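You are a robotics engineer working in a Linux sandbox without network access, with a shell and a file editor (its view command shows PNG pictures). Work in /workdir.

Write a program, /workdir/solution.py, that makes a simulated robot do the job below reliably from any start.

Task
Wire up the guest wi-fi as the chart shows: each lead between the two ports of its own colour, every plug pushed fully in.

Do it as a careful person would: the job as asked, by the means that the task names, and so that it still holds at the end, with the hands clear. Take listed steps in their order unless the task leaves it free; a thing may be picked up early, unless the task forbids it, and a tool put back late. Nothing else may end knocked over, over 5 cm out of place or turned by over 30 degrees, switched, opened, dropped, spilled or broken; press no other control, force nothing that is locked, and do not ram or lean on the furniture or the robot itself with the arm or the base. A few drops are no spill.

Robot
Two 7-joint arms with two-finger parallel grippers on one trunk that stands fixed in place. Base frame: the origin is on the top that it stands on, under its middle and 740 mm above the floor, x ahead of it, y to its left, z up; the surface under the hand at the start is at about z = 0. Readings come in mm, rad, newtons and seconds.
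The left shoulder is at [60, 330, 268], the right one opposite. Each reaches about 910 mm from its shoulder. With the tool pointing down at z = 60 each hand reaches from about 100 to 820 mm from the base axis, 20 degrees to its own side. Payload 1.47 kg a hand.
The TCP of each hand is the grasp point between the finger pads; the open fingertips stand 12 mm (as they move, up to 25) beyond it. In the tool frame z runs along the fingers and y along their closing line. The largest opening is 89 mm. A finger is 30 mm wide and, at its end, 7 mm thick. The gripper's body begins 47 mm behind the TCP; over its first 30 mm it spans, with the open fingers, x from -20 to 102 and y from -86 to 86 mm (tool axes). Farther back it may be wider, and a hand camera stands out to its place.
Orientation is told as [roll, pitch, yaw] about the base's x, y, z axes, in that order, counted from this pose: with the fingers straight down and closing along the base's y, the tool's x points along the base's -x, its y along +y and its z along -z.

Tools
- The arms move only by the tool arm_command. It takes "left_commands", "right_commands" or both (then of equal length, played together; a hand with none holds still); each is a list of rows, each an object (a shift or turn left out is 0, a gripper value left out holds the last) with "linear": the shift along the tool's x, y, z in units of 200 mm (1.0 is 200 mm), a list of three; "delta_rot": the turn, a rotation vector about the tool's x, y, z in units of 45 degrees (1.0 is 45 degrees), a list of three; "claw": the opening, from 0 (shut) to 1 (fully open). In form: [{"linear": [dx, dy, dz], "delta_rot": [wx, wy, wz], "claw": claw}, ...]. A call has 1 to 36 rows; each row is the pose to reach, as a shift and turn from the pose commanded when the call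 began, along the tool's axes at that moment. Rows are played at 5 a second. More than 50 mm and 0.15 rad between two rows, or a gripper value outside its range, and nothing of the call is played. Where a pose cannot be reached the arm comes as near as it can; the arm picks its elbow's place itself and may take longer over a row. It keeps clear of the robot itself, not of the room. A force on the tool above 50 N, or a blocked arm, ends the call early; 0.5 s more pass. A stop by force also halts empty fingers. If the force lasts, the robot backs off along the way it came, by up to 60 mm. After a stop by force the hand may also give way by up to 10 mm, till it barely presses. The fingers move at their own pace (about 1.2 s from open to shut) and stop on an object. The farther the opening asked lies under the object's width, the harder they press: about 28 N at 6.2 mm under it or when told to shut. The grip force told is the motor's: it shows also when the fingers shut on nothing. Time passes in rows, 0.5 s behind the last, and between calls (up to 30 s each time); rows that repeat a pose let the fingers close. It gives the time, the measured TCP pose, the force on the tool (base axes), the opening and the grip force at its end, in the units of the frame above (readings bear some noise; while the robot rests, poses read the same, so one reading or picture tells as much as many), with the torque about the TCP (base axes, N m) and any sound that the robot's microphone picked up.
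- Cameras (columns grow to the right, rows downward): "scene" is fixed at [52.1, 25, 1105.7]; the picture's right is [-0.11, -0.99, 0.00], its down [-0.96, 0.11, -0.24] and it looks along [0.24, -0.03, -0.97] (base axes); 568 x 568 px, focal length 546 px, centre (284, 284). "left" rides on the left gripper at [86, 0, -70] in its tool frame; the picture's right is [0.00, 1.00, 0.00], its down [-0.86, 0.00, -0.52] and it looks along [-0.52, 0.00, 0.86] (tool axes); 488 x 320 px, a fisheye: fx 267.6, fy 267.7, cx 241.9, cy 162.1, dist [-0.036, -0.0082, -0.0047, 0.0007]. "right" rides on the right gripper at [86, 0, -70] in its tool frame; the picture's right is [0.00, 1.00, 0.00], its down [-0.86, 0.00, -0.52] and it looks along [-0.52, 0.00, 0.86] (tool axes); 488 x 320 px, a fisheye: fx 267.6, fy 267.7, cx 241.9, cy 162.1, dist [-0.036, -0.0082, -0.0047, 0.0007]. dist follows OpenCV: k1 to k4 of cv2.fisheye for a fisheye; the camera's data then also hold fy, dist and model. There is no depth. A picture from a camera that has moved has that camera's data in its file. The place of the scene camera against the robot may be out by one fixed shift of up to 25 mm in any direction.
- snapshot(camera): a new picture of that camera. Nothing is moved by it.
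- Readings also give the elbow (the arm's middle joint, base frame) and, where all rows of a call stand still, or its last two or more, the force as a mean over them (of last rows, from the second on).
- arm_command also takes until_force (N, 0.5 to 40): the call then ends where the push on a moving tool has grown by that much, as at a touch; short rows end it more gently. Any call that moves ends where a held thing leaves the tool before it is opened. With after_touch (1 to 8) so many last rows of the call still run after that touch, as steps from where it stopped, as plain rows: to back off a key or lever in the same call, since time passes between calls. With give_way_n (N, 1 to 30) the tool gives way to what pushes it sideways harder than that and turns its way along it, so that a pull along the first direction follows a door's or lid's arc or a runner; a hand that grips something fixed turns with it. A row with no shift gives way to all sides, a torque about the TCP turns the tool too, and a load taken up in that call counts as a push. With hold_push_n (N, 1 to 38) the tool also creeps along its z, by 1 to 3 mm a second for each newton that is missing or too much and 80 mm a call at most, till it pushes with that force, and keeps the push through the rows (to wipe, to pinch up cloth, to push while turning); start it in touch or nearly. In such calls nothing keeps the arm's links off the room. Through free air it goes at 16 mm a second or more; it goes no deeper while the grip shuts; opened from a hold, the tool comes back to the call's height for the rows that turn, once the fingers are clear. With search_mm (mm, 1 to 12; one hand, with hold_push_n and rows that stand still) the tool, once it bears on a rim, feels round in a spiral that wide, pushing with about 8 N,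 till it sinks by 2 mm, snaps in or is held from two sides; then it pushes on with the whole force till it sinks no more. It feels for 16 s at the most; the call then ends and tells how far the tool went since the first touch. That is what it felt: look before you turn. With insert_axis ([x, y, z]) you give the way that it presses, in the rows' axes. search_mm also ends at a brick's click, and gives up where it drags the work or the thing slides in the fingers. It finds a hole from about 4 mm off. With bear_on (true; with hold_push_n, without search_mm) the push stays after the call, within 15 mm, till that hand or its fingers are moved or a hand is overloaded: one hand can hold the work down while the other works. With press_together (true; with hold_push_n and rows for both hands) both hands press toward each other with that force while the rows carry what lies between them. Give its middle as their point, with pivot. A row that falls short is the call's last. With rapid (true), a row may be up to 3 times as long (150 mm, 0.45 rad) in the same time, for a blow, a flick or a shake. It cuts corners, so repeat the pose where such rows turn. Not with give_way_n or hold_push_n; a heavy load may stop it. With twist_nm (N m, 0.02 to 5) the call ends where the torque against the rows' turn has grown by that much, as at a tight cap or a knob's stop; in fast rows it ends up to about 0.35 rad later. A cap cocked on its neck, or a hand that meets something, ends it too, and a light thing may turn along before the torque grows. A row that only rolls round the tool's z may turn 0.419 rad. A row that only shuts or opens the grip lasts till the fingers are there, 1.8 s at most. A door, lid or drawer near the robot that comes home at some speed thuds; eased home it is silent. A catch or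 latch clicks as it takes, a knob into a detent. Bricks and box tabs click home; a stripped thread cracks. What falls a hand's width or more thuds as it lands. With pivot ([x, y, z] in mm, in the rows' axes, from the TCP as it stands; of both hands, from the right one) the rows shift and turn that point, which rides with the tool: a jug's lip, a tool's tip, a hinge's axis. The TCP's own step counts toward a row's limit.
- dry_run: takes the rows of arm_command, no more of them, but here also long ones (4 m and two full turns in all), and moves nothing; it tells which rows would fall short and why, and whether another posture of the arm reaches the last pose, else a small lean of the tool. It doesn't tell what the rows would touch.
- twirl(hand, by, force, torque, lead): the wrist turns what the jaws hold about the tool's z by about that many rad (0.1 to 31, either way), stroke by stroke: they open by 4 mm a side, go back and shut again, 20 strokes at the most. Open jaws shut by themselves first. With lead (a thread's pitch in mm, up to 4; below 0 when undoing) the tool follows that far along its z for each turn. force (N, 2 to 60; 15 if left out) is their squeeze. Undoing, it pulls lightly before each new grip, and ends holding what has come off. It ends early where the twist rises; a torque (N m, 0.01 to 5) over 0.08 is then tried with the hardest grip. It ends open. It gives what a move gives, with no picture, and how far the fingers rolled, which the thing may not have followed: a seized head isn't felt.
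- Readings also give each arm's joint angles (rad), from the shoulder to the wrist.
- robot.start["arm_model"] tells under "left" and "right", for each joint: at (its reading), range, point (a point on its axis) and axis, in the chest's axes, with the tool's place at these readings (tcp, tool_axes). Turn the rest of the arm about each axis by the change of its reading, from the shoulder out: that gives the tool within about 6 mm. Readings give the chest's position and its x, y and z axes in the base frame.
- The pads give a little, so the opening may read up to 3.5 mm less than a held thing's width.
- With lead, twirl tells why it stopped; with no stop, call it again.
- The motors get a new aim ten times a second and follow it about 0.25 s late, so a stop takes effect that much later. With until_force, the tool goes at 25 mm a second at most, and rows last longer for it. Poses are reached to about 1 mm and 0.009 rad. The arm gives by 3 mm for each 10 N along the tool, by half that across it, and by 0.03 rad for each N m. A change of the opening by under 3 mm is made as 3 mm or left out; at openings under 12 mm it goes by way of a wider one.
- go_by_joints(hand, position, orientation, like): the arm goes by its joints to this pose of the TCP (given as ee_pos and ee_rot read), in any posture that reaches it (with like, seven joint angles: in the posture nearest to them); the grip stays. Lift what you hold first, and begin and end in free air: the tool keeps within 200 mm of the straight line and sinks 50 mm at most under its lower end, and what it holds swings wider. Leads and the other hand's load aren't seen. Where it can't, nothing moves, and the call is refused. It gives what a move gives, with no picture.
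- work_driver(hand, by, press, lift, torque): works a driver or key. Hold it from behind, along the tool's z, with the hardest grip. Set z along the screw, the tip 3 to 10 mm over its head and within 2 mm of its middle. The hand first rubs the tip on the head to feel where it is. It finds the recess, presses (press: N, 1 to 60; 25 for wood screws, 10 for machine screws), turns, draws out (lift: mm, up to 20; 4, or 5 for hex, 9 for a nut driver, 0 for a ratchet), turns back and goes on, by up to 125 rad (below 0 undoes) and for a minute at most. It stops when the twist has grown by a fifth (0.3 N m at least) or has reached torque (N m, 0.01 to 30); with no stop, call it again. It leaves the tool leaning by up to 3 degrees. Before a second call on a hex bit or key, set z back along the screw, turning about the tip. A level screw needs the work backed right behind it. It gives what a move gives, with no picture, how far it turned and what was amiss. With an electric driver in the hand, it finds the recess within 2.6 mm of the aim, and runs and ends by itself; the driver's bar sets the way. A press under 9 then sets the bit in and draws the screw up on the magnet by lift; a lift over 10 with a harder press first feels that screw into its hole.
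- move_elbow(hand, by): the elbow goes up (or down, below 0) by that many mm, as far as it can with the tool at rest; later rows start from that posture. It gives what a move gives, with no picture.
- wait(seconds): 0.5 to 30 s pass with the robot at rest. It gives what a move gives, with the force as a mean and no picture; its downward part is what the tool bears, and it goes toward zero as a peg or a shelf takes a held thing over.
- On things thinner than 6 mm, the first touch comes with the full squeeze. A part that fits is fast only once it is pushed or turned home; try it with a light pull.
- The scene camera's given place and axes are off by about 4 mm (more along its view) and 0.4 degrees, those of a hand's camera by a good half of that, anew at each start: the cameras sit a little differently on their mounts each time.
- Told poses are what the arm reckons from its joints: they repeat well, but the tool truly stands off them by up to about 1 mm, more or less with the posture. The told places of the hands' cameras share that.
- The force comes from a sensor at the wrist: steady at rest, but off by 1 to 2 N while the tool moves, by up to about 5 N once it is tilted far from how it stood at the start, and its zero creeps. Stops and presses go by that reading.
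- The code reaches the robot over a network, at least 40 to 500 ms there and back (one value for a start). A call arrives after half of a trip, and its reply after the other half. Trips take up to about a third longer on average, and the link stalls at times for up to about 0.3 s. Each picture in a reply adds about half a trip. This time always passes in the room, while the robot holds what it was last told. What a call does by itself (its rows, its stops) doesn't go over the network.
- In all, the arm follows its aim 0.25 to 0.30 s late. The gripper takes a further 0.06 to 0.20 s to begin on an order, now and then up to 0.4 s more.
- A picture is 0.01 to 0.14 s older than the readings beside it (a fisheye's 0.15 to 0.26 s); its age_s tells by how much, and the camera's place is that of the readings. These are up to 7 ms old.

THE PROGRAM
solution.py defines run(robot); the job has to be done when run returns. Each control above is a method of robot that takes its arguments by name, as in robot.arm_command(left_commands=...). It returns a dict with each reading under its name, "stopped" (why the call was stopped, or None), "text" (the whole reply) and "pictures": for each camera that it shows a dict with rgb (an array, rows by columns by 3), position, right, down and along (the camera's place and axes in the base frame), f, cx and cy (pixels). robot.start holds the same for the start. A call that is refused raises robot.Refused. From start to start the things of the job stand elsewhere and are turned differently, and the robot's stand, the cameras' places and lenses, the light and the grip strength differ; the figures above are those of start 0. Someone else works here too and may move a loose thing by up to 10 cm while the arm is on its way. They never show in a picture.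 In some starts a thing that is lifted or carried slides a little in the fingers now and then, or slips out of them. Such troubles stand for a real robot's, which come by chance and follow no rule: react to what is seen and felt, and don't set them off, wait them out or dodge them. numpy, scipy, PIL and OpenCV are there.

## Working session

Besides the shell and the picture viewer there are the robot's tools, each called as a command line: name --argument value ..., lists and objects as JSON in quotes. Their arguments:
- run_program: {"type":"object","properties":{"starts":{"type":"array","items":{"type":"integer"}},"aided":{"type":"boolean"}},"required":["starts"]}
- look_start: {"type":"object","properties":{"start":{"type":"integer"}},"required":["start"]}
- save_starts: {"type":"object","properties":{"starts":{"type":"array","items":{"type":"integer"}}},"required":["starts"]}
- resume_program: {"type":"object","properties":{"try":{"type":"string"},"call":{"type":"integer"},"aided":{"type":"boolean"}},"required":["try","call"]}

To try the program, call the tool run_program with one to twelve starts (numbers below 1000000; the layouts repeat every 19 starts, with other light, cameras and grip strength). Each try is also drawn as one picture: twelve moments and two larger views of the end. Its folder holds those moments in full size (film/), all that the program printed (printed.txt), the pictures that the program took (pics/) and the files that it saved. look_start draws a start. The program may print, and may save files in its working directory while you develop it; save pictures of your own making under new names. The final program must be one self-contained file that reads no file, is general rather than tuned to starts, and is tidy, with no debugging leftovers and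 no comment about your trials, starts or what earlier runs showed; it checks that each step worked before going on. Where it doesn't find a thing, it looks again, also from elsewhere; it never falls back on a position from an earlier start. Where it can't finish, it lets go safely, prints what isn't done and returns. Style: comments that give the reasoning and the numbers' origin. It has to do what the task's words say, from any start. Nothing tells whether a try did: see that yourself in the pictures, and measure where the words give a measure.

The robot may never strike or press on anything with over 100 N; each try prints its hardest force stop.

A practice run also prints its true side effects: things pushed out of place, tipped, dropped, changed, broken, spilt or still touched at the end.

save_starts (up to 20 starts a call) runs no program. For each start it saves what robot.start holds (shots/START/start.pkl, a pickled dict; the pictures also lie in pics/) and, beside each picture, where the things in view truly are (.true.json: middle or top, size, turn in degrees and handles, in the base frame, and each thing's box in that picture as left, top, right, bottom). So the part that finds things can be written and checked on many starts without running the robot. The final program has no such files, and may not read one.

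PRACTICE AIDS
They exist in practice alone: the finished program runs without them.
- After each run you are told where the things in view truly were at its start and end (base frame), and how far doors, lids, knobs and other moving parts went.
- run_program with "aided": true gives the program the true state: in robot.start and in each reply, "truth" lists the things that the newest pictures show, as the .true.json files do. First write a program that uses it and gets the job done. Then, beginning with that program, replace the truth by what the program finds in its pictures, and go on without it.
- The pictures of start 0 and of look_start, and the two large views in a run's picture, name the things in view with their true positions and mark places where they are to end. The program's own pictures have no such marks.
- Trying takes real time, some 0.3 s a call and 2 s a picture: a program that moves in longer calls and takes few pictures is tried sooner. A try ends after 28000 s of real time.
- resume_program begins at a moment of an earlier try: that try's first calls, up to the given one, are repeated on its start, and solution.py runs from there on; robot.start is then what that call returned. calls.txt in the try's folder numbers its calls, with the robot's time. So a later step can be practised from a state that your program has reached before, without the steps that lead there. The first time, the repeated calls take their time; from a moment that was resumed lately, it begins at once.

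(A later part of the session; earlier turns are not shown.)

```bash
cd /workdir && cat src/20_see.py src/30_ports.py
```

```text
# ----------------------------------------------------------------------------- pictures

# Hue of each lead in degrees, and how far a pixel may be off it. Yellow is kept narrow
# because the wooden board lies at about 33 degrees.
HUES = {"green": (147, 22), "yellow": (50, 11), "blue": (216, 18), "red": (1, 14)}
COLOURS = (*HUES, "white")
UP = np.array([0.0, 0.0, 1.0])


def ramp(value, low, high):
    return np.clip((value - low) / (high - low), 0.0, 1.0).astype(np.float32)


def grid(centre, first, second, half_first, half_second, step):
    """Points of a flat patch: columns run along `first`, rows along `second`."""
    a, b = (np.arange(-round(half / step), round(half / step) + 1) * step
            for half in (half_first, half_second))
    return centre + a[None, :, None] * first + b[:, None, None] * second


def best_match(image, template):
    """Best normalised correlation, and its offset from the image's middle in pixels."""
    scores = cv2.matchTemplate(image, template, cv2.TM_CCOEFF_NORMED)
    _, score, _, (column, row) = cv2.minMaxLoc(scores)
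    if not (0 < column < scores.shape[1] - 1 and 0 < row < scores.shape[0] - 1):
        return 0.0, np.zeros(2)
    vertex = [(a - c) / min(2 * (a - 2 * b + c), -1e-9) for a, b, c in
              (scores[row, column - 1:column + 2], scores[row - 1:row + 2, column])]
    return score, np.array([column, row]) + vertex - (np.array(scores.shape[::-1]) - 1) / 2


class View:
    """One picture of a hand camera, with the geometry to measure in it."""

    def __init__(self, picture, arm):
        self.picture, self.arm = picture, arm
        self.tool, self.opening = arm.pose, arm.width
        left, _, right = np.linalg.svd(np.stack([picture[k] for k in ("right", "down", "along")], 1))
        self.told_axes = left @ right
        rgb = picture["rgb"].astype(np.float32)
        # The grey table fills the rows farthest from the fingers: it sets white and exposure.
        near = rgb[:120, 60:-60].reshape(-1, 3)
        plain = near[np.ptp(near, axis=1) <= np.maximum(0.3 * near.max(1), np.ptp(near, axis=1).min())]
        self.rgb = rgb / np.maximum(np.percentile(plain, 60, axis=0), 20.0).astype(np.float32)
        hue, saturation, self.value = cv2.split(cv2.cvtColor(self.rgb, cv2.COLOR_RGB2HSV))
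        vivid = ramp(saturation, 0.2, 0.65) * ramp(self.value, 0.15, 0.4)
        self.maps = {colour: vivid * ramp(np.abs((hue - middle + 180) % 360 - 180), spread + 2, spread - 3)
                     for colour, (middle, spread) in HUES.items()}
        # For white things: the logarithm of the brightness, and how coloured a pixel is instead.
        self.grey = np.dstack([np.log(self.rgb.mean(2) + 0.02), np.maximum.reduce(list(self.maps.values()))])
        self.maps["white"] = self.rgb.min(2)

    def place(self, mount=None):
        """Camera position and axes, corrected by how the camera sits on its mount."""
        mount = self.arm.mount if mount is None else mount
        return self.picture["position"] + self.told_axes @ mount[:3], self.told_axes @ turn(mount[3:])

    def project(self, points, mount=None):
        origin, axes = self.place(mount)
        local, lens = (np.asarray(points) - origin) @ axes, self.picture
        radius = np.hypot(local[..., 0], local[..., 1]) + 1e-9
        angle = np.minimum(np.arctan2(radius, local[..., 2]), 1.3)
        scale = angle * np.polyval([*lens["dist"][::-1], 1.0], angle ** 2) / radius
        return local[..., :2] * scale[..., None] * (lens["f"], lens["fy"]) + (lens["cx"], lens["cy"])

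    def sample(self, image, points):
        pixels = self.project(points).astype(np.float32)
        return cv2.remap(image, pixels, None, cv2.INTER_LINEAR, borderMode=cv2.BORDER_CONSTANT)

    def shows(self, points):
        """Which points are in the picture and not behind the fingers."""
        u, v = np.moveaxis(self.project(points), -1, 0)
        rows, columns = self.value.shape
        edge_u, edge_v = np.minimum(u, columns - 1 - u), np.minimum(v, rows - 1 - v)
        inside = (edge_u > 1) & (edge_v > 1) & (edge_u + 0.7 * edge_v > 32)   # corners are black
        tip = self.project(self.fingertips())
        gap = self.project(self.fingertips(-15.0, -8.0))[:, 0]
        below = v > tip[:, 1].min() - 3
        return inside & (~below | ((u > gap.min()) & (u < gap.max()) & (v < rows - 45)))

    def sees_table(self, points):
        """Which points on the table are shown steeply enough to judge what lies there."""
        offset = points - self.place()[0]
        return self.shows(points) & (np.hypot(offset[..., 0], offset[..., 1]) < -1.4 * offset[..., 2])

    def fingertips(self, along=15.0, across=0.0, up=0.0):
        """The outer corners of the fingers' ends, or points offset from them."""
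        local = np.array([(along, side * (self.opening / 2 + FINGER + across), reach(self.opening) - up)
                          for side in (-1, 1)])
        return self.tool[0] + local @ self.tool[1].T

    def finger_marks(self):
        """Where the fingertips' corners are in the picture, as (point, pixel) pairs."""
        # Measured in the hand cameras, the outline ends 0.55 mm farther out and 0.9 mm
        # higher than the finger's nominal size says, as the pad stops short of the tip.
        corners = np.array([self.fingertips(along, across, up) for along in (15.0, -15.0)
                            for across in (0.55, -FINGER) for up in (0.9, 15.0)])
        shade, marks = np.minimum(self.value, 0.6), []
        for finger in np.swapaxes(corners, 0, 1):
            outline = self.project(finger)
            u, v = np.round(outline[0]).astype(int)
            half, room, fine = 9, 18, 8
            drawn = np.full(((2 * half + 1) * fine,) * 2, 255, np.uint8)
            hull = cv2.convexHull(np.round((outline - (u - half, v - half) + 0.5) * fine - 0.5).astype(np.int32))
            cv2.fillConvexPoly(drawn, hull, 0)
            template = cv2.resize(cv2.GaussianBlur(drawn.astype(np.float32), (0, 0), 0.7 * fine),
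                                  None, fx=1 / fine, fy=1 / fine, interpolation=cv2.INTER_AREA)
            score, offset = best_match(cv2.getRectSubPix(shade, (2 * (half + room) + 1,) * 2,
                                                         (float(u), float(v))), template)
            if score > 0.93:
                marks.append((finger[0], outline[0] + offset))
        return marks

# ----------------------------------------------------------------------------- ports

PORT_HEIGHT = 50.0            # rough, for the first search; the survey then measures it
PLATE = (27.5, 22.0)          # the coloured plate round each port, width by height
HOLES = {"network": (13.0, 9.3), "barrel": (6.7, 6.7), "usb-a": (13.5, 6.0), "usb-c": (10.0, 4.0)}
KINDS = {"green": ["network"], "yellow": ["network"], "blue": ["network"], "red": ["barrel"],
         "white": ["usb-a", "usb-c"]}


def plate_template(kind, half_width, half_height, step):
    """A bright plate with its dark hole, on a dark ground."""
    y, z, _ = np.abs(np.moveaxis(grid(np.zeros(3), *np.eye(3)[:2], half_width, half_height, step), -1, 0))
    width, height = HOLES[kind]
    past_hole = np.hypot(y, z) - width / 2 if kind == "barrel" else np.maximum(y - width / 2, z - height / 2)
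    within = np.minimum(PLATE[0] / 2 - y, PLATE[1] / 2 - z)
    return ramp(np.minimum(past_hole, within), -0.9, 0.9)


class Port:
    def __init__(self, colour, kind, point):
        self.colour, self.kind, self.point = colour, kind, point
        self.sightings = []     # (view, pixel of the hole's middle)
        self.filled = False

    def __str__(self):
        return "%s %s port at y = %.0f" % (self.colour, self.kind, self.point[1])


def scan_for_plates(view, colour, depths, yaw):
    """Likely plates of one colour as (score, point), in upright planes at these distances."""
    step, ahead, across = 1.5, heading(yaw), heading(yaw + np.pi / 2)
    template = plate_template(KINDS[colour][0], 18.0, 12.0, step)
    ring = template / template.sum()
    image = view.maps[colour] * (1.0 if colour == "white" else view.value)
    scores, middles = [], []
    for depth in depths:
        points = grid(depth * ahead + PORT_HEIGHT * UP, across, UP, 700.0, 12.0, step)
        strip = view.sample(image, points)
        middle = points[len(points) // 2, template.shape[1] // 2:-(template.shape[1] // 2)]
        vivid = cv2.matchTemplate(strip, ring, cv2.TM_CCORR)[0] > 0.25
        scores.append(cv2.matchTemplate(strip, template, cv2.TM_CCOEFF_NORMED)[0] * vivid * view.shows(middle))
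        middles.append(middle)
    scores, middles = np.concatenate(scores), np.concatenate(middles)
    return strongest([(scores[k], middles[k]) for k in np.flatnonzero(scores > 0.55)], 30.0)


def strongest(candidates, apart):
    """Candidates (score, point, ...) by falling score, without those near a better one."""
    kept = []
    for candidate in sorted(candidates, key=lambda c: -c[0]):
        if all(np.linalg.norm(candidate[1] - other[1]) > apart for other in kept):
            kept.append(candidate)
    return kept


def face_line(points):
    """Distance and yaw of the upright plane that most of these points lie in."""
    points = np.array(points)
    slopes = [(a[0] - b[0]) / (a[1] - b[1]) for a in points for b in points if a[1] - b[1] > 60.0]
    yaw = -np.arctan(np.median(slopes)) if slopes else 0.0
    return np.median(points @ heading(yaw)), yaw


def find_row(views):
    """Distance and yaw of the boxes' fronts, from the coloured plates; None if too few show."""
    plates = [plate for colour in HUES for plate in strongest(
        [plate for view in views for plate in scan_for_plates(view, colour, np.arange(330, 560, 3.0), 0.0)],
        30.0)[:2]]
    return face_line([point for _, point in plates]) if len(plates) >= 3 else None


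def find_ports(views, depth, yaw):
    """Up to two ports of each colour. Looking only along the row leaves out chart and lettering."""
    return [Port(colour, KINDS[colour][0], point) for colour in COLOURS for _, point in strongest(
        [plate for view in views for plate in scan_for_plates(view, colour, depth + np.arange(-8, 9, 2.0), yaw)],
        30.0)[:2]]


def sight_hole(view, port, yaw, kind, room=7.0, half_width=12.0, half_height=9.5):
    """Match the inside of a port's plate: (score, point of the hole's middle on the face)."""
    step, across = 0.25, heading(yaw + np.pi / 2)
    patch = view.sample(view.value, grid(port.point, across, UP, half_width + room, half_height + room, step))
    score, offset = best_match(patch, plate_template(kind, half_width, half_height, step))
    return score, port.point + step * (offset[0] * across + offset[1] * UP)


def measure_ports(ports, views, arms):
    """Fit the ports' places and the cameras' seats on their mounts to all sightings at once.

    The fingertips, whose place on the tool is known, tie each camera to its hand.
    """
    _, yaw = face_line([port.point for port in ports])
    for port in ports:
        near = [view for view in views
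                if view.shows(grid(port.point, heading(yaw + np.pi / 2), UP, 14.0, 14.0, 14.0)).all()
                and np.linalg.norm(port.point - view.place()[0]) < 330.0]
        matches = {kind: [sight_hole(view, port, yaw, kind) for view in near] for kind in KINDS[port.colour]}
        port.kind = max(matches, key=lambda kind: sum(score for score, _ in matches[kind]))
        port.sightings = [(view, view.project(point))
                          for view, (score, point) in zip(near, matches[port.kind]) if score > 0.7]
    marks = [(view, *mark) for view in views for mark in view.finger_marks()]
    rough = np.array([port.point for port in ports])

    def misfit(unknown):
        mounts = dict(zip(arms, unknown[:12].reshape(2, 6)))
        points = unknown[12:].reshape(-1, 3)
        # Each term is scaled by its likely error: 0.4 mm for a told pose, 0.8 px for a
        # fingertip, 1.5 to 3 mm and 0.003 rad for a mount, 15 mm for the rough places.
        terms = [(view.project(point, mounts[view.arm]) - pixel) / view.picture["f"]
                 * np.linalg.norm(point - view.picture["position"]) / 0.4
                 for port, point in zip(ports, points) for view, pixel in port.sightings]
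        terms += [(view.project(point, mounts[view.arm]) - pixel) / 0.8 for view, point, pixel in marks]
        terms += [mount / (1.5, 1.5, 3.0, 0.003, 0.003, 0.003) for mount in mounts.values()]
        # The boxes stand in one row with their ports at one height.
        line = np.polyval(np.polyfit(points[:, 1], points[:, 0], 1), points[:, 1])
        return np.concatenate([*terms, points[:, 0] - line, points[:, 2] - points[:, 2].mean(),
                               (points - rough).ravel() / 15.0])

    # False matches are weighed down from round to round.
    fit, weights = np.concatenate([*(arm.mount for arm in arms), rough.ravel()]), 1.0
    for _ in range(4):
        fit = least_squares(lambda unknown: weights * misfit(unknown), fit, x_scale="jac", max_nfev=3).x
        weights = 1.0 / np.sqrt(1.0 + (misfit(fit) / 2.5) ** 4)
    for arm, mount in zip(arms, fit[:12].reshape(2, 6)):
        arm.mount = mount
    for port, point in zip(ports, fit[12:].reshape(-1, 3)):
        port.point = point
```

```bash
cd /workdir && cat src/40_plugs.py src/50_grasp.py
```

```text
# ----------------------------------------------------------------------------- plugs

# Width, height and length of a plug's body and the length of its metal tip, in mm.
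Size = namedtuple("Size", "width height length tip")
SIZES = {"network": Size(15.0, 13.0, 25.0, 14.0), "barrel": Size(12.0, 12.0, 25.0, 11.0),
         "usb-a": Size(17.0, 10.0, 25.0, 10.0), "usb-c": Size(13.0, 9.0, 23.0, 7.5)}


class Plug:
    """A plug lying on the table: `point` is under the middle of its body's front face."""

    def __init__(self, colour, kind, point, yaw, score, view):
        self.colour, self.kind, self.size = colour, kind, SIZES[kind]
        self.point, self.yaw, self.score, self.view = point, yaw, score, view
        self.middle = self.at(-self.size.length / 2)

    def at(self, ahead, left=0.0, up=0.0):
        """Points given in the plug's own axes."""
        ahead, left, up = (np.asarray(v)[..., None] for v in (ahead, left, up))
        return self.point + ahead * heading(self.yaw) + left * heading(self.yaw + np.pi / 2) + up * UP

    def shown_in(self, view):
        return view.sees_table(self.at([0, 0, -25, -25, -40], [-10, 10, -10, 10, 0], 7.0)).all()


def outline_score(view, colour, size, places, gap):
    """How well a plug's outline fits the picture at each place (x, y of its middle, yaw).

    Pairs of points `gap` inside and outside the outline are compared. Sharp edges count
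    and slow changes do not, so a white plug is found in the hand's shadow as well.
    """
    width, length = size.width / 2, size.length / 2
    edges = [(a, side * width, 0, side) for side in (-1, 1) for a in np.linspace(2 - length, length - 2, 6)]
    edges += [(length, b * (width - 1.5), 1, 0) for b in (-1, -0.8, 0.8, 1)]
    edges += [(-length, b * (width - 1.0), -1, 0) for b in (-1, 1)]
    # The neck and the cord tell the rear from the front.
    edges += [(-length - back, side * half, 0, side) for side in (-1, 1)
              for back, half in ((5, 3.3), (10, 2.6), (15, 2.0), (20, 2.0))]
    edges = np.array(edges)
    spin = np.exp(1j * places[:, 2:])
    spot = (places[:, :1] + 1j * places[:, 1:2]) + spin * (edges[:, 0] + 1j * edges[:, 1])
    normal = spin * (edges[:, 2] + 1j * edges[:, 3])
    body = edges[:, 0] >= -length
    top = np.where(body, size.height, size.height / 2) + np.zeros(spot.shape)
    # A side that faces the camera is seen down to the table.
    facing = body & (((complex(*view.place()[0][:2]) - spot) * normal.conj()).real > 0)
    inner = spot - np.where(body, gap, np.abs(edges[:, 1])) * normal
    core = spot - np.where(body, width, np.abs(edges[:, 1])) * normal
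    outer = spot + np.where(body, gap, gap + 1.0) * normal
    points = np.concatenate([np.stack([flat.real, flat.imag, height], -1)
                             for flat, height in ((inner, top), (core, top), (outer, top * ~facing))])
    if colour == "white":
        level, tint = np.moveaxis(view.sample(view.grey, points).reshape(3, -1, len(edges), 2), -1, 0)
        # White plastic is at least 1.25 times as bright as the table beside it.
        step = np.tanh((level[:2].min(0) - level[2]) / 0.22)
        contrast = (1 - tint[:2].max(0)) * np.where(tint[2] > 0.5, 0.4, step)
    else:
        level = view.sample(view.maps[colour], points).reshape(3, -1, len(edges))
        contrast = level[:2].min(0) - level[2]
    parts = np.stack([part.mean(1) for part in np.split(contrast, [6, 12, 16, 18], axis=1)])
    return (0.18, 0.18, 0.14, 0.06, 0.18) @ parts + 0.26 * np.sort(parts[[0, 1, 2, 4]], axis=0)[:2].mean(0)


def fit_plug(view, colour, kind, middle):
    """The best fitting plug of this kind near a point, from coarse to fine."""
    size = SIZES[kind]
    pixel = np.linalg.norm(middle - view.place()[0]) / view.picture["f"]
    best = np.array([*middle[:2], 0.0])
    for span, swing, turns, gap in ((6.0, np.pi, 31, 2.5), (2.4, 0.15, 7, 1.5), (0.9, 0.05, 7, 1.0)):
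        shifts = np.linspace(-span, span, 7)
        places = best + np.stack(np.meshgrid(shifts, shifts, np.linspace(-swing, swing, turns)), -1).reshape(-1, 3)
        scores = outline_score(view, colour, size, places, max(gap, 1.7 * pixel))
        best = places[np.argmax(scores)]
        if scores.max() < 0.3:
            break
    point = np.array([*best[:2], 0.0]) + size.length / 2 * heading(best[2])
    return Plug(colour, kind, point, wrap(best[2]), scores.max(), view)


def find_plugs(view, allowed):
    """Loose plugs in one picture; `allowed` tells where on the table they may lie."""
    step, origin = 2.0, view.place()[0]
    points = grid(np.array([origin[0], origin[1], 7.0]), *np.eye(3)[:2], *[min(1.5 * origin[2], 420.0)] * 2, step)
    usable = view.sees_table(points) & allowed(points)
    grey = view.sample(view.grey, points)
    plugs = []
    for colour in COLOURS:
        if colour == "white":
            plain = (1 - grey[..., 1]) * usable + 1e-4
            near, far = (cv2.GaussianBlur(grey[..., 0] * plain, (0, 0), sigma) / cv2.GaussianBlur(plain, (0, 0), sigma)
                         for sigma in (3.0 / step, 9.0 / step))
            blobs = (near - far) * 8 * plain
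        else:
            blobs = cv2.GaussianBlur(view.sample(view.maps[colour], points), (0, 0), 4.5 / step)
        peaks = usable & (blobs > 0.5) & (blobs == cv2.dilate(blobs, np.ones((9, 9))))
        seeds = strongest(list(zip(blobs[peaks], points[peaks])), 12.0)[:8]
        fits = [fit_plug(view, colour, kind, seed) for _, seed in seeds for kind in KINDS[colour]]
        fits = [(plug.score, plug.middle, plug) for plug in fits if plug.score > 0.45 and plug.shown_in(view)]
        plugs += [plug for _, _, plug in strongest(fits, 22.0)]
    return plugs


def clutter(view, points):
    """Where a patch of table (1 mm a point) is covered by some lead."""
    level, tint = np.moveaxis(view.sample(view.grey, points), -1, 0)
    level = np.clip(150 + 60 * level, 0, 255).astype(np.uint8)
    bright = level.astype(int) - cv2.medianBlur(level, 17) > 11     # a fifth brighter: white cord
    return ((tint > 0.5) | bright) & view.shows(points)


def surroundings(plug):
    """Places (ahead, left) in the plug's axes where other things lie beside it, and on it."""
    view, size = plug.view, plug.size
    ahead, left = np.meshgrid(np.arange(-65.0, 31.0), np.arange(-40.0, 41.0))
    points = plug.at(ahead, left, 3.0)
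    # The plug itself hides a strip of the table on the side away from the camera.
    slant = (view.place()[0] - plug.middle) @ heading(plug.yaw + np.pi / 2) / view.place()[0][2]
    own = np.any([np.abs(left + slant * (up - 3.0)) < size.width / 2 + 1.5
                  for up in (0.0, size.height)], 0)
    beside = clutter(view, points) & ~own
    top = plug.at(ahead, left, size.height + 2.0)
    foreign = np.max([view.sample(view.maps[colour], top) for colour in HUES if colour != plug.colour], 0) > 0.6
    if plug.colour != "white":
        foreign |= (view.sample(view.maps[plug.colour], top) < 0.2) & (ahead < -4) & (ahead > 2 - size.length)
    upon = foreign & (np.abs(left) < size.width / 2 - 3.5) & (ahead > -size.length - 6) & (ahead < size.tip)
    return (np.stack([ahead[where], left[where]], 1) for where in (beside, upon))

# ----------------------------------------------------------------------------- grasps

TRAVEL = 95.0         # TCP height at which fingers and a held plug clear the plugs already in
HOVER = 70.0          # from this far back along the tool the camera sees round the plug
# With the fingers' middle this far behind the plug's front, 6 mm of the body stay free
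# of the 30 mm wide fingers, so the plug may creep in them and still go home.
PUSH_GRIP = 21.0
DEEP, SHALLOW = 1.3, 4.8      # fingertips just over the table, or just over a 4 mm cord on it


class Grasp:
    """A way to take a lying plug by its sides.

    `back` is how far behind the plug's front the fingertips' middle comes, `floor` how high
    over the table, `spare` how much wider than the plug they open. `lean` tips the wrist
    toward the plug's front, which reaches plugs close to the robot; `flip` puts the
    camera on the front's side. Only an upright grasp at PUSH_GRIP serves to plug in.
    """

    def __init__(self, plug, back, floor, spare, lean=0.0, flip=False):
        self.plug, self.back, self.floor, self.lean, self.flip = plug, back, floor, lean, flip
        self.opening = plug.size.width + spare
        self.style = (back, floor, lean, flip)
        self.can_push = back == PUSH_GRIP and not lean and not flip
        self.pose = self.pose_for(plug.point, plug.yaw)
        self.cost = 0.0

    def pose_for(self, point, yaw):
        """The tool's pose when the plug's front stands over `point` at this yaw."""
        tool = attitude(yaw + np.pi, -self.lean) if self.flip else attitude(yaw, self.lean)
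        tips = point - self.back * heading(yaw) + (self.floor + 15.0 * abs(np.sin(self.lean))) * UP
        return tips - reach(self.plug.size.width) * tool[:, 2], tool

    def hull(self, goal):
        """Points all over fingers, knuckles and the gripper's underside at a pose."""
        half = self.opening / 2
        slices = ((25.0, -15, 15, half + FINGER), (3.0, -15, 15, half + 13.0),
                  (-15.0, -19, 19, half + 28.0), (-47.0, -20, 102, half + 45.0))
        local = [(x, y, z) for z, front, rear, out in slices
                 for x in np.linspace(front, rear, 4) for y in np.linspace(-out, out, 9)]
        return goal[0] + np.array(local) @ goal[1].T

    def under_fingers(self, places, margin):
        """Which places (ahead, left) lie where the fingers come down or close."""
        return ((np.abs(places[:, 0] + self.back) < 15.0 + margin)
                & (np.abs(places[:, 1]) < self.opening / 2 + FINGER + margin))


def hover(goal):
    return goal[0] - HOVER * goal[1][:, 2], goal[1]


def possible_grasps(plug, others):
    """Grasps of a plug, each with a cost for what lies in the fingers' way."""
    beside, upon = surroundings(plug)
    # Other plugs with their stiff necks are too tall to reach over.
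    bodies = np.array([other.at(ahead, left * other.size.width / 2) - plug.point for other in others
                       for ahead in np.linspace(-36, other.size.tip, 10) for left in (-1, 0, 1)]).reshape(-1, 3)
    bodies = bodies @ np.stack([heading(plug.yaw), heading(plug.yaw + np.pi / 2)], 1)
    styles = [(PUSH_GRIP, 0.0, False, 0.0), (PUSH_GRIP, 0.3, False, 4.0), (PUSH_GRIP, 0.55, False, 4.5),
              (32.0, 0.0, False, 5.0), (3.0, 0.0, False, 5.0), (8.0, -0.3, False, 5.0),
              (13.0, 0.0, True, 5.0), (PUSH_GRIP, 0.3, True, 5.0), (PUSH_GRIP, 0.55, True, 5.5),
              (8.0, -0.3, True, 5.5), (8.0, -0.55, True, 6.0)]
    grasps = []
    for back, lean, flip, effort in styles:
        options = [Grasp(plug, back, floor, spare, lean, flip)
                   for floor in (DEEP, SHALLOW) for spare in (13.0, 9.0, 5.5)]
        for grasp in options:
            cords = np.count_nonzero(grasp.under_fingers(beside, 1.0))
            grasp.cost = (effort + (13.0 - (grasp.opening - plug.size.width)) / 10
                          + (2.0 if grasp.floor == SHALLOW else 0.0)
                          + (1.0 if grasp.floor == SHALLOW else 6.0) * min(cords / 12, 1.0)
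                          + 8.0 * min(np.count_nonzero(grasp.under_fingers(upon, 1.0)) / 15, 1.0)
                          + 12.0 * grasp.under_fingers(bodies, 1.5).any())
        for floor in (DEEP, SHALLOW):
            grasps.append(min((g for g in options if g.floor == floor), key=lambda g: g.cost))
    return grasps, len(upon) > 15
```

```bash
cd /workdir && cat src/60_job.py src/x_debug.py dev.py rp.py t_c.py
```

```text
# ----------------------------------------------------------------------------- the job

WALL_GAP = 218.0      # the side walls stand this far beyond the outermost ports
HANDS_APART = 250.0   # sideways; each gripper is 172 mm wide
ACROSS = 110.0        # how far a hand may work beyond the robot's middle
SURE = 0.62           # cords and shadows fit a plug's outline less well than this
# Millimetres that the arm gives for each newton at the tool (ahead, left, up). A push ahead
# also makes it dip, which would jam the plug if the command did not rise with it.
GIVE = np.array([[0.5, 0.0, 0.22], [0.0, 0.25, 0.0], [0.22, 0.0, 0.33]])
PUSHES = (12, 18, 24, 30, 35, 40, 44, 46, 46)    # plugs need 5 to 45 N; the arm stops at 50

Move = namedtuple("Move", "cost arm grasp port path plan plugs_in")


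class Job:
    def __init__(self, robot):
        self.arms = [Arm(robot, "left"), Arm(robot, "right")]
        for arm in self.arms:
            # Until the ports tell more, go no farther out than now or than the shoulder needs.
            arm.wall = max(490.0, arm.outreach(arm.joints[None])[0] + 10.0)
        self.ports, self.plugs, self.views = [], [], []
        self.failures = []      # (where a plug lay, style of the grasp that failed there)
        self.searches = 0

    # ---- places

    def set_row(self, depth, yaw):
        self.face, self.yaw = depth, yaw
        self.ahead, self.across = heading(yaw), heading(yaw + np.pi / 2)

    def before_row(self, distance, sideways, height):
        return (self.face - distance) * self.ahead + sideways * self.across + height * UP

    def on_table(self, points):
        """Where a loose plug may lie: before the board, between the walls, off the arms' feet."""
        free = (points @ self.ahead < self.face - 7.0) & (points[..., 0] > 90.0)
        for arm in self.arms:
            free &= (arm.side * points[..., 1] < arm.wall + 15.0) \
                & (np.linalg.norm((points - arm.shoulder)[..., :2], axis=-1) > 80.0)
        return free

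    def clear_of_row(self, points):
        """Whether the hand's points, coming from above, miss the boxes and the plugs in them."""
        distance = self.face - points @ self.ahead
        hit = (distance < 5.0) & (points[:, 2] < 88.0)
        for port in self.ports:
            if port.filled:
                hit |= (distance < 42.0) & (np.abs((points - port.point) @ self.across) < 11.0) \
                    & (points[:, 2] < port.point[2] + 10.0)
        return not hit.any()

    def make_room(self, arm, path):
        """Send the other hand aside if this one is going to need the place."""
        other = self.arms[arm is self.arms[0]]
        needed = max(other.side * goal[0][1] for goal in [arm.aim, *path]) + HANDS_APART
        if other.side * other.aim[0][1] < needed:
            other.go(*[pose((x, other.side * max(y, needed + 5.0), 190.0))
                       for x, y in ((340, 270), (360, 200), (360, 340), (390, 270))])

    def look_from(self, arm, choices, opening=None):
        """A picture from one of these poses, or None where the arm has no room for any."""
        try:
            self.make_room(arm, choices)
            arm.go(*choices, opening=opening)
        except Trouble:
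            return None
        self.views.append(arm.look())
        return self.views[-1]

    def nearer_arm(self, sideways):
        return self.arms[int(sideways < 0)]

    # ---- finding the ports

    def first_look(self):
        """Find the row of boxes from where the cameras see their fronts."""
        for places in (((340, 170, -0.3), (350, 140, -0.2), (340, 250, -0.2), (380, 130, -0.2)),
                       ((310, 140, -0.15), (330, 130, 0.0)), ((420, 140, -0.3), (440, 130, -0.2))):
            for arm in sorted(self.arms, key=lambda arm: arm.side * arm.pose[0][1]):
                self.look_from(arm, [pose((x, arm.side * y, 190.0), 0.0, pitch) for x, y, pitch in places])
            row = find_row(self.views)
            if row:
                return self.set_row(*row)
        raise Trouble("the ports are nowhere to be seen")

    def look_at_row(self, arm, sideways, pitch, swing):
        """A close picture of the ports; the open fingers stay over the boxes' tops."""
        self.look_from(arm, [pose(self.before_row(15.0 - 65.0 * lean, sideways, 115.0), self.yaw + yaw, lean)
                             for lean, yaw in ((pitch, swing), (pitch / 2, swing), (pitch / 2, 0.0), (0.0, 0.0))],
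                       FULL_OPENING)

    def survey_ports(self):
        """Measure all ten ports; varied views also calibrate the hand cameras."""
        self.first_look()
        self.list_ports()
        for arm in self.arms:
            outer = max([arm.side * port.point @ self.across - 30.0 for port in self.ports] + [200.0])
            for share, pitch, swing in ((0.0, -0.45, 0.0), (0.33, -0.1, 0.3), (0.67, -0.45, -0.2), (1.0, -0.2, 0.0)):
                self.look_at_row(arm, arm.side * (50.0 + share * (outer - 50.0)), pitch, arm.side * swing)
            # Here the fingertips show against the light table.
            self.look_from(arm, [pose(self.before_row(100.0, arm.side * y, TRAVEL)) for y in (250, 200, 150)])
        for pitch in (-0.3, -0.1, None):
            self.list_ports()
            measure_ports(self.ports, self.views, self.arms)
            self.set_row(*face_line([port.point for port in self.ports]))
            places = [port.point @ self.across for port in self.ports if len(port.sightings) < 2]
            if len(self.ports) < 2 * len(COLOURS):
                places += list(np.linspace(130.0 - self.arms[1].wall, self.arms[0].wall - 130.0, 6))
            if not places or pitch is None:
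                break
            for sideways in sorted(places):
                self.look_at_row(self.nearer_arm(sideways), sideways, pitch, 0.0)
        self.ports = [port for port in self.ports if port.sightings]
        self.views = []

    def list_ports(self):
        self.ports = find_ports(self.views, self.face, self.yaw)
        if len(self.ports) < 3:
            raise Trouble("too few ports were found")
        for arm in self.arms:
            arm.wall = max([490.0] + [arm.side * port.point[1] + WALL_GAP for port in self.ports])

    # ---- finding the plugs

    def note(self, view):
        """Bring the list of loose plugs up to date with a picture."""
        if view is None:
            return
        found = [plug for plug in find_plugs(view, self.on_table) if not self.is_plugged(plug)]
        self.plugs = found + [old for old in self.plugs if not old.shown_in(view) and not any(
            new.colour == old.colour and np.linalg.norm(new.middle - old.middle) < 25.0 for new in found)]

    def is_plugged(self, plug):
        """Whether what seems to lie on the table is in fact a plug up in its port."""
        eye = plug.view.place()[0]
        for port in self.ports:
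            seen = eye + (plug.middle - eye) * (eye[2] - port.point[2]) / eye[2]
            if port.filled and port.colour == plug.colour \
                    and np.linalg.norm(seen - port.point + 15.0 * self.ahead) < 22.0:
                return True
        return False

    def overview(self, arm, sideways, distance=70.0, height=225.0, pitch=0.25):
        """Look down on the table with the fingers out of the picture's way, over the board."""
        sideways = arm.side * min(arm.side * sideways, arm.wall - 130.0)
        self.note(self.look_from(arm, [
            pose(self.before_row(distance, sideways - arm.side * inward, height), 0.0, lean)
            for inward, lean in ((0.0, pitch), (40.0, pitch), (0.0, pitch / 2), (80.0, pitch / 2))], 28.0))

    def search_table(self):
        """Look over the whole table, each time from other places."""
        distance, height, pitch, count = ((70, 225, 0.25, 2), (90, 190, 0.5, 3), (40, 150, 0.15, 3),
                                          (130, 170, 0.6, 4))[self.searches % 4]
        self.searches += 1
        self.plugs = []
        for arm in self.arms:
            for y in np.linspace(80.0, arm.wall - 110.0 - 200.0 / count, count):
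                self.overview(arm, arm.side * y, distance, height, pitch)

    def wanted(self, doubtful):
        """The loose plugs still to go in, each with its port: the left plug to the left port."""
        pairs = []
        for colour in COLOURS:
            ports = sorted((p for p in self.ports if p.colour == colour and not p.filled), key=lambda p: p.point[1])
            plugs = sorted((p for p in self.plugs if p.colour == colour and (doubtful or p.score > SURE)),
                           key=lambda p: -p.score)[:len(ports)]
            for rank, plug in enumerate(sorted(plugs, key=lambda p: p.middle[1])):
                fitting = [port for port in ports if port.kind == plug.kind] or ports
                pairs.append((plug, fitting[rank] if len(fitting) == len(plugs) else
                              min(fitting, key=lambda port: abs(port.point[1] - plug.middle[1]))))
        return pairs

    # ---- choosing the next move

    def way_to_port(self, grasp, port):
        """Lift, carry, line up, home and up again."""
        home = grasp.pose_for(port.point - grasp.plug.size.height / 2 * UP, self.yaw)
        before = (home[0] - (grasp.plug.size.tip + 15.0) * self.ahead, home[1])
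        return [raised(grasp.pose, TRAVEL), raised(before, TRAVEL), before,
                (home[0] + 15.0 * self.ahead, home[1]), raised(home, 130.0)]

    def free_spots(self, plug, port):
        """Places before a port to lay a plug down for a better grasp, the emptiest first."""
        spots = []
        for distance in (60.0, 90.0, 120.0):
            for shift in (0.0, -30.0, 30.0, -60.0, 60.0):
                point = self.before_row(distance, port.point @ self.across + shift, 0.0)
                patch = grid(point - 15.0 * self.ahead + 3.0 * UP, self.ahead, self.across, 30.0, 25.0, 1.0)
                view = next((view for view in self.views[::-1] if view.sees_table(patch[::10, ::10]).all()), None)
                crowd = sum(np.linalg.norm(other.middle - point + 15.0 * self.ahead) < 45.0 for other in self.plugs)
                spots.append((crowd + (5.0 * clutter(view, patch).mean() if view else 0.3)
                              + abs(shift) / 400 + abs(distance - 75.0) / 400, point))
        return [point for _, point in sorted(spots, key=lambda spot: spot[0])[:4]]

    def way_to_spot(self, grasp, spot, covered):
        """Lift, carry, lay down and up again; from under a cord the plug is first drawn back."""
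        down = grasp.pose_for(spot, self.yaw)
        start = (grasp.pose[0] + 3.0 * UP - covered * 40.0 * heading(grasp.plug.yaw), grasp.pose[1])
        return [start, raised(start, TRAVEL), raised(down, TRAVEL), down, hover(down)]

    def choose(self, doubtful=False):
        """The easiest move that brings some plug nearer its port, or None."""
        options = []
        for plug, port in self.wanted(doubtful):
            others = [other for other in self.plugs if other is not plug and other.score > SURE]
            grasps, covered = possible_grasps(plug, others)
            failed = [style for place, style in self.failures if np.linalg.norm(place - plug.middle) < 12.0]
            # Plugs near the board go first, before cords come to hang over them.
            urgency = (self.face - plug.point @ self.ahead) / 150 + 3.0 * covered + 4.0 * (1 - plug.score)
            for grasp in grasps:
                if self.clear_of_row(grasp.hull(grasp.pose)):
                    for arm in self.arms:
                        inner = min(arm.side * plug.point[1], arm.side * port.point[1] + 60.0 * (not grasp.can_push))
                        if inner > -ACROSS:
                            cost = (urgency + grasp.cost + len(failed) + 4.0 * failed.count(grasp.style)
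                                    + max(0.0, -inner) / 100 - 1.5 * self.hovers_over(arm, grasp))
                            options.append((cost, arm, grasp, port, covered))
        best, spots = None, {}
        for cost, arm, grasp, port, covered in sorted(options, key=lambda option: option[0]):
            if best and best.cost <= cost:
                break
            ways = [(0.0, self.way_to_port(grasp, port), True)] if grasp.can_push and not covered else []
            if grasp.plug not in spots:
                spots[grasp.plug] = self.free_spots(grasp.plug, port)
            ways += [(4.0 * grasp.can_push, self.way_to_spot(grasp, spot, draw), False)
                     for draw in {covered, False} for spot in spots[grasp.plug][:2]]
            for extra, way, plugs_in in ways:
                if best and best.cost <= cost + extra:
                    break
                path = [hover(grasp.pose), grasp.pose, *way]
                plan = arm.plan(path)
                if plan:
                    total = cost + extra + plan[0] / 4
                    if not best or total < best.cost:
                        best = Move(total, arm, grasp, port, path, plan, plugs_in)
                    break
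        return best

    def hovers_over(self, arm, grasp):
        """Whether the plug was last seen in the very last picture, from right over it."""
        view = grasp.plug.view
        return view is self.views[-1] and view.arm is arm and near(view.tool, arm.pose, 2.0, 0.05) \
            and near(view.tool, hover(grasp.pose), 16.0, 0.3)

    # ---- handling a plug

    def carry_out(self, move):
        arm, grasp = move.arm, move.grasp
        fresh = self.hovers_over(arm, grasp)
        self.make_room(arm, move.path)
        try:
            arm.begin(move.path, move.plan, grasp.opening)
            if not fresh:
                # The plug may have moved; it is taken only after a last look from close by.
                self.views.append(arm.look())
                return self.note(self.views[-1])
            self.plugs.remove(grasp.plug)
            self.pick(arm, grasp)
            if move.plugs_in:
                self.plug_in(arm, grasp, move.port, move.path[2:])
            else:
                self.lay_down(arm, grasp, move.path[2:])
        except Trouble as trouble:
            print("%s plug: %s" % (grasp.plug.colour, trouble))
            self.failures.append((grasp.plug.middle, grasp.style))
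            self.let_go(arm, grasp)
        mates = [plug.middle for plug in self.plugs if plug.colour == grasp.plug.colour and plug.score > SURE]
        self.overview(arm, arm.side * max(arm.side * np.mean([arm.aim[0], *mates], 0)[1], 0.0))

    def pick(self, arm, grasp):
        """Feel down round the plug, grip it and make sure by its width that it is the plug alone."""
        if not arm.move(grasp.pose, until_force=7.0):
            if arm.pose[0][2] > grasp.pose[0][2] - grasp.floor + SHALLOW + 1.0:
                raise Trouble("the fingers met something on their way down")
            arm.move((arm.pose[0] + 1.5 * UP, grasp.pose[1]))
        arm.grip(0.0)
        if abs(arm.width - grasp.plug.size.width) > 1.2:
            raise Trouble("the fingers closed to %.1f mm, which is not its width" % arm.width)
        grasp.height = arm.pose[0][2]

    def check_held(self, arm, grasp):
        if abs(arm.width - grasp.plug.size.width) > 2.0:
            raise Trouble("it slipped out of the fingers")

    def carry(self, arm, grasp, path):
        """Move with the plug; the call ends early if it drops or its cord is caught."""
        done = arm.move(*path, step=25.0, hold=2)
        self.check_held(arm, grasp)
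        if not done:
            raise Trouble("it was held back on its way")

    def lay_down(self, arm, grasp, way):
        self.carry(arm, grasp, way[:3])
        down = way[3][0] + (grasp.height - grasp.pose[0][2]) * UP, way[3][1]
        arm.move(down, until_force=5.0)
        arm.grip(grasp.opening)
        arm.move(way[4])

    def let_go(self, arm, grasp):
        """After trouble: put down gently whatever is still held, and get the hand up."""
        if 3.0 < arm.width < grasp.opening - 3.0 and arm.pose[0][2] > grasp.pose[0][2] + 10.0:
            place = arm.pose[0] - max(0.0, arm.pose[0] @ self.ahead - (self.face - 90.0)) * self.ahead
            tool = attitude(self.yaw) if grasp.can_push and arm.pose[0][2] < TRAVEL - 10.0 else arm.aim[1]
            arm.move((place, tool), step=15.0)
            arm.move((np.array([*place[:2], grasp.pose[0][2] + 0.5]), tool), until_force=5.0)
        arm.grip(grasp.opening)
        arm.move(raised(arm.aim, 130.0))

    def plug_in(self, arm, grasp, port, way):
        size, tool = grasp.plug.size, way[2][1]
        home = port.point - grasp.back * self.ahead + (grasp.height - size.height / 2) * UP
        start = home - (size.tip + 6.0) * self.ahead
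        self.carry(arm, grasp, [*way[:2], (way[2][0] + (start[2] - way[2][0][2]) * UP, tool), (start, tool)])
        rest = arm.force
        # The arm stops up to a millimetre off its command; the next one makes up for that.
        arm.move((start + (start - arm.pose[0]) + 11.0 * self.ahead, tool), step=4.0, hold=2)
        for attempt in range(3):
            missing = (home - arm.pose[0]) @ self.ahead
            if not arm.snapped and (attempt or missing > size.tip - 1.5):
                self.feel_for_hole(arm)
            if arm.snapped or self.push_home(arm, grasp, rest, tool):
                break
        else:
            self.relax(arm, rest, tool)
            raise Trouble("it would not go into the " + str(port))
        self.relax(arm, rest, tool)
        port.filled = True
        arm.grip(size.width + 12.0)
        arm.move(raised(arm.aim, 130.0))

    def feel_for_hole(self, arm):
        arm.move(arm.aim, hold_push_n=12.0, search_mm=6.0, insert_axis=[-1.0, 0.0, 0.0])

    def press(self, arm, rest, tool, force):
        """One step toward a pure push of `force` along the port, with no load across it."""
        axes = np.stack([self.ahead, self.across, UP], 1)
        step = axes @ GIVE @ (axes.T @ (arm.force - rest) + (force, 0.0, 0.0))
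        step *= min(1.0, (6.0 if force else 25.0) / max(np.linalg.norm(step), 1e-6))
        arm.move((arm.aim[0] + step, arm.aim[1]), hold=2)

    def push_home(self, arm, grasp, rest, tool):
        """Push harder and harder until the plug is heard to snap in."""
        for force in PUSHES:
            self.press(arm, rest, tool, force)
            if arm.snapped:
                return True
            self.check_held(arm, grasp)
        return False

    def relax(self, arm, rest, tool):
        """Take the load off the arm, or it would spring forward as the fingers open."""
        for _ in range(4):
            if np.linalg.norm(arm.force - rest) < 3.5:
                break
            self.press(arm, rest, tool, 1.0)

    # ---- the whole

    def work(self):
        self.survey_ports()
        self.search_table()
        for _ in range(70):
            if all(port.filled for port in self.ports):
                return
            move = self.choose() or (self.choose(True) if self.searches > 2 else None)
            if move:
                self.carry_out(move)
            elif self.searches < 9:
                self.search_table()
            else:
                return

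import pickle,time
class Spy:
    def __init__(s,r): s.r=r;s.start=r.start;s.Refused=r.Refused;s.log=[('start',{},r.start)];s.t=0;s.notes=[]
    def __getattr__(s,n):
        def f(**k):
            o=getattr(s.r,n)(**k);s.log.append((n,k,o));s.t=o.get('time_s',s.t)
            extra=[l for l in o['text'].split('\n') if not l.startswith(('left','right','chest','time','stops so','hardest'))]
            if n!='snapshot' and extra: say('    #',extra)
            return o
        return f
def say(*a):
    SPY.notes.append('%d %.0f '%(len(SPY.log)-1,SPY.t)+' '.join(str(x) for x in a))
def trace(cls,name,before=None,after=None):
    f=getattr(cls,name)
    def g(self,*a,**k):
        if before: before(self,*a,**k)
        t=time.process_time();r=f(self,*a,**k)
        if after: after(self,r,time.process_time()-t,*a,**k)
        return r
    setattr(cls,name,g)
def _ch(j,m,t,*a):
    if not m: return say('choose: none %.1fs'%t)
    g=m.grasp;p=g.plug
    say('choose %.1fs'%t,m.arm.name,p.colour,p.kind,p.point[:2].round(),'yaw %.0f sc %.2f'%(np.degrees(p.yaw),p.score),g.style,'open',g.opening,'gc %.1f cost %.1f plan %.1f'%(g.cost,m.cost,m.plan[0]),'IN %.0f'%m.port.point[1] if m.plugs_in else 'MOVE','fresh' if j.hovers_over(m.arm,g) else '')
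trace(Job,'choose',after=_ch)
trace(Job,'survey_ports',after=lambda j,r,t:say('ports',[(p.colour[0],*p.point.round(1).tolist(),len(p.sightings)) for p in j.ports],[a.wall for a in j.arms]))
trace(Job,'search_table',after=lambda j,r,t:say('search',[(p.colour[0],*p.point[:2].round().tolist(),round(float(p.score),2)) for p in j.plugs]))
def _pi(j,arm,g,port,way): j._h=port.point-g.back*j.ahead+(g.height-g.plug.size.height/2)*UP;j._n=0
trace(Job,'plug_in',before=_pi)
def _st(tag):
    def f(j,*a,**k):
        arm=[x for x in a if isinstance(x,Arm)][0]
        say('  ',tag,a[-1] if tag=='press' else '',(arm.pose[0]-j._h).round(1),'F',arm.force.round(1),'rot',(turn_between(attitude(j.yaw),arm.pose[1])*1000).round(),'w',arm.width)
    return f
trace(Job,'press',before=_st('press'));trace(Job,'feel_for_hole',before=_st('FEEL'));trace(Job,'relax',after=lambda j,r,t,*a:_st('relaxed')(j,*a))
trace(Job,'pick',after=lambda j,r,t,arm,g:say('  picked w',arm.width,'dz %.1f'%(g.height-g.pose[0][2])))
_print=print
def print(*a): say('PRINT',*a);_print(*a)
_run=globals().get('run') or (lambda robot:Job(robot).work())
def run(robot):
    global SPY
    np.set_printoptions(precision=2,suppress=True,linewidth=150)
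    SPY=Spy(robot)
    try: _run(SPY)
    finally:
        pickle.dump(SPY.log,open('log.pkl','wb'));open('notes.txt','w').write('\n'.join(SPY.notes)+'\n')
"""build solution.py: python3 dev.py main_part [debug]"""
import sys,glob
def source(parts): return ''.join(open(p).read() for p in parts)
LIB=['src/00_head.py','src/10_arm.py','src/20_see.py','src/30_ports.py']
def lib():
    import types
    m=types.ModuleType('sol');exec(compile(source([p for p in sorted(glob.glob('/workdir/src/[0-9]*.py'))]),'sol','exec'),m.__dict__);return m
if __name__=='__main__':
    open('solution.py','w').write(source(sorted(glob.glob('src/[0-9]*.py'))+sys.argv[1:]))
import dev,pickle,numpy as np,types,glob
S=dev.lib()
np.set_printoptions(precision=2,suppress=True,linewidth=200)
def replay(f):
    L=pickle.load(open(f,'rb'));r=types.SimpleNamespace(start=L[0][2]);A={h:S.Arm(r,h) for h in('left','right')}
    V=[]
    for k,(n,kw,o) in enumerate(L[1:],1):
        if n=='snapshot':
            if kw['camera'] in A:
                v=S.View(o['pictures'][kw['camera']],A[kw['camera']]);v.truth=o.get('truth');v.k=k;V.append(v)
        else:
            for a in A.values(): a.read(o)
    return list(A.values()),V,L
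def logs(*p): return sorted(sum([glob.glob(f'/workdir/runs/{q}/log.pkl') for q in p],[]))
# offline: choose() on logged survey data
from rp import *
import time,sys
for f in logs('007*','008*'):
    arms,V,L=replay(f)
    if len(V)<5: continue
    j=S.Job(types.SimpleNamespace(start=L[0][2]));j.arms=arms
    j.views=[v for v in V if v.opening>80 and v.tool[0][2]<195]
    j.set_row(*S.find_row(j.views[:2]));j.list_ports();S.measure_ports(j.ports,j.views,arms);j.set_row(*S.face_line([p.point for p in j.ports]))
    for a in arms:a.aim=a.pose
    j.views=[v for v in V if v not in j.views]
    for v in j.views: j.note(v)
    print(f[14:-8],len(j.ports),[round(a.wall) for a in arms],[len(p.sightings) for p in j.ports])
    W=j.wanted(False)
    for w in W:
        j.wanted=lambda d:[w]
        t=time.time();m=j.choose();p=w[0]
        print('   ',p.colour,p.point[:2].round(),round(np.degrees(p.yaw)),round(w[1].point[1]),'%.1fs'%(time.time()-t),m and (m.arm.name,m.grasp.style,m.grasp.opening,round(float(m.grasp.cost),1),round(float(m.plan[0]),1),m.plugs_in))
```

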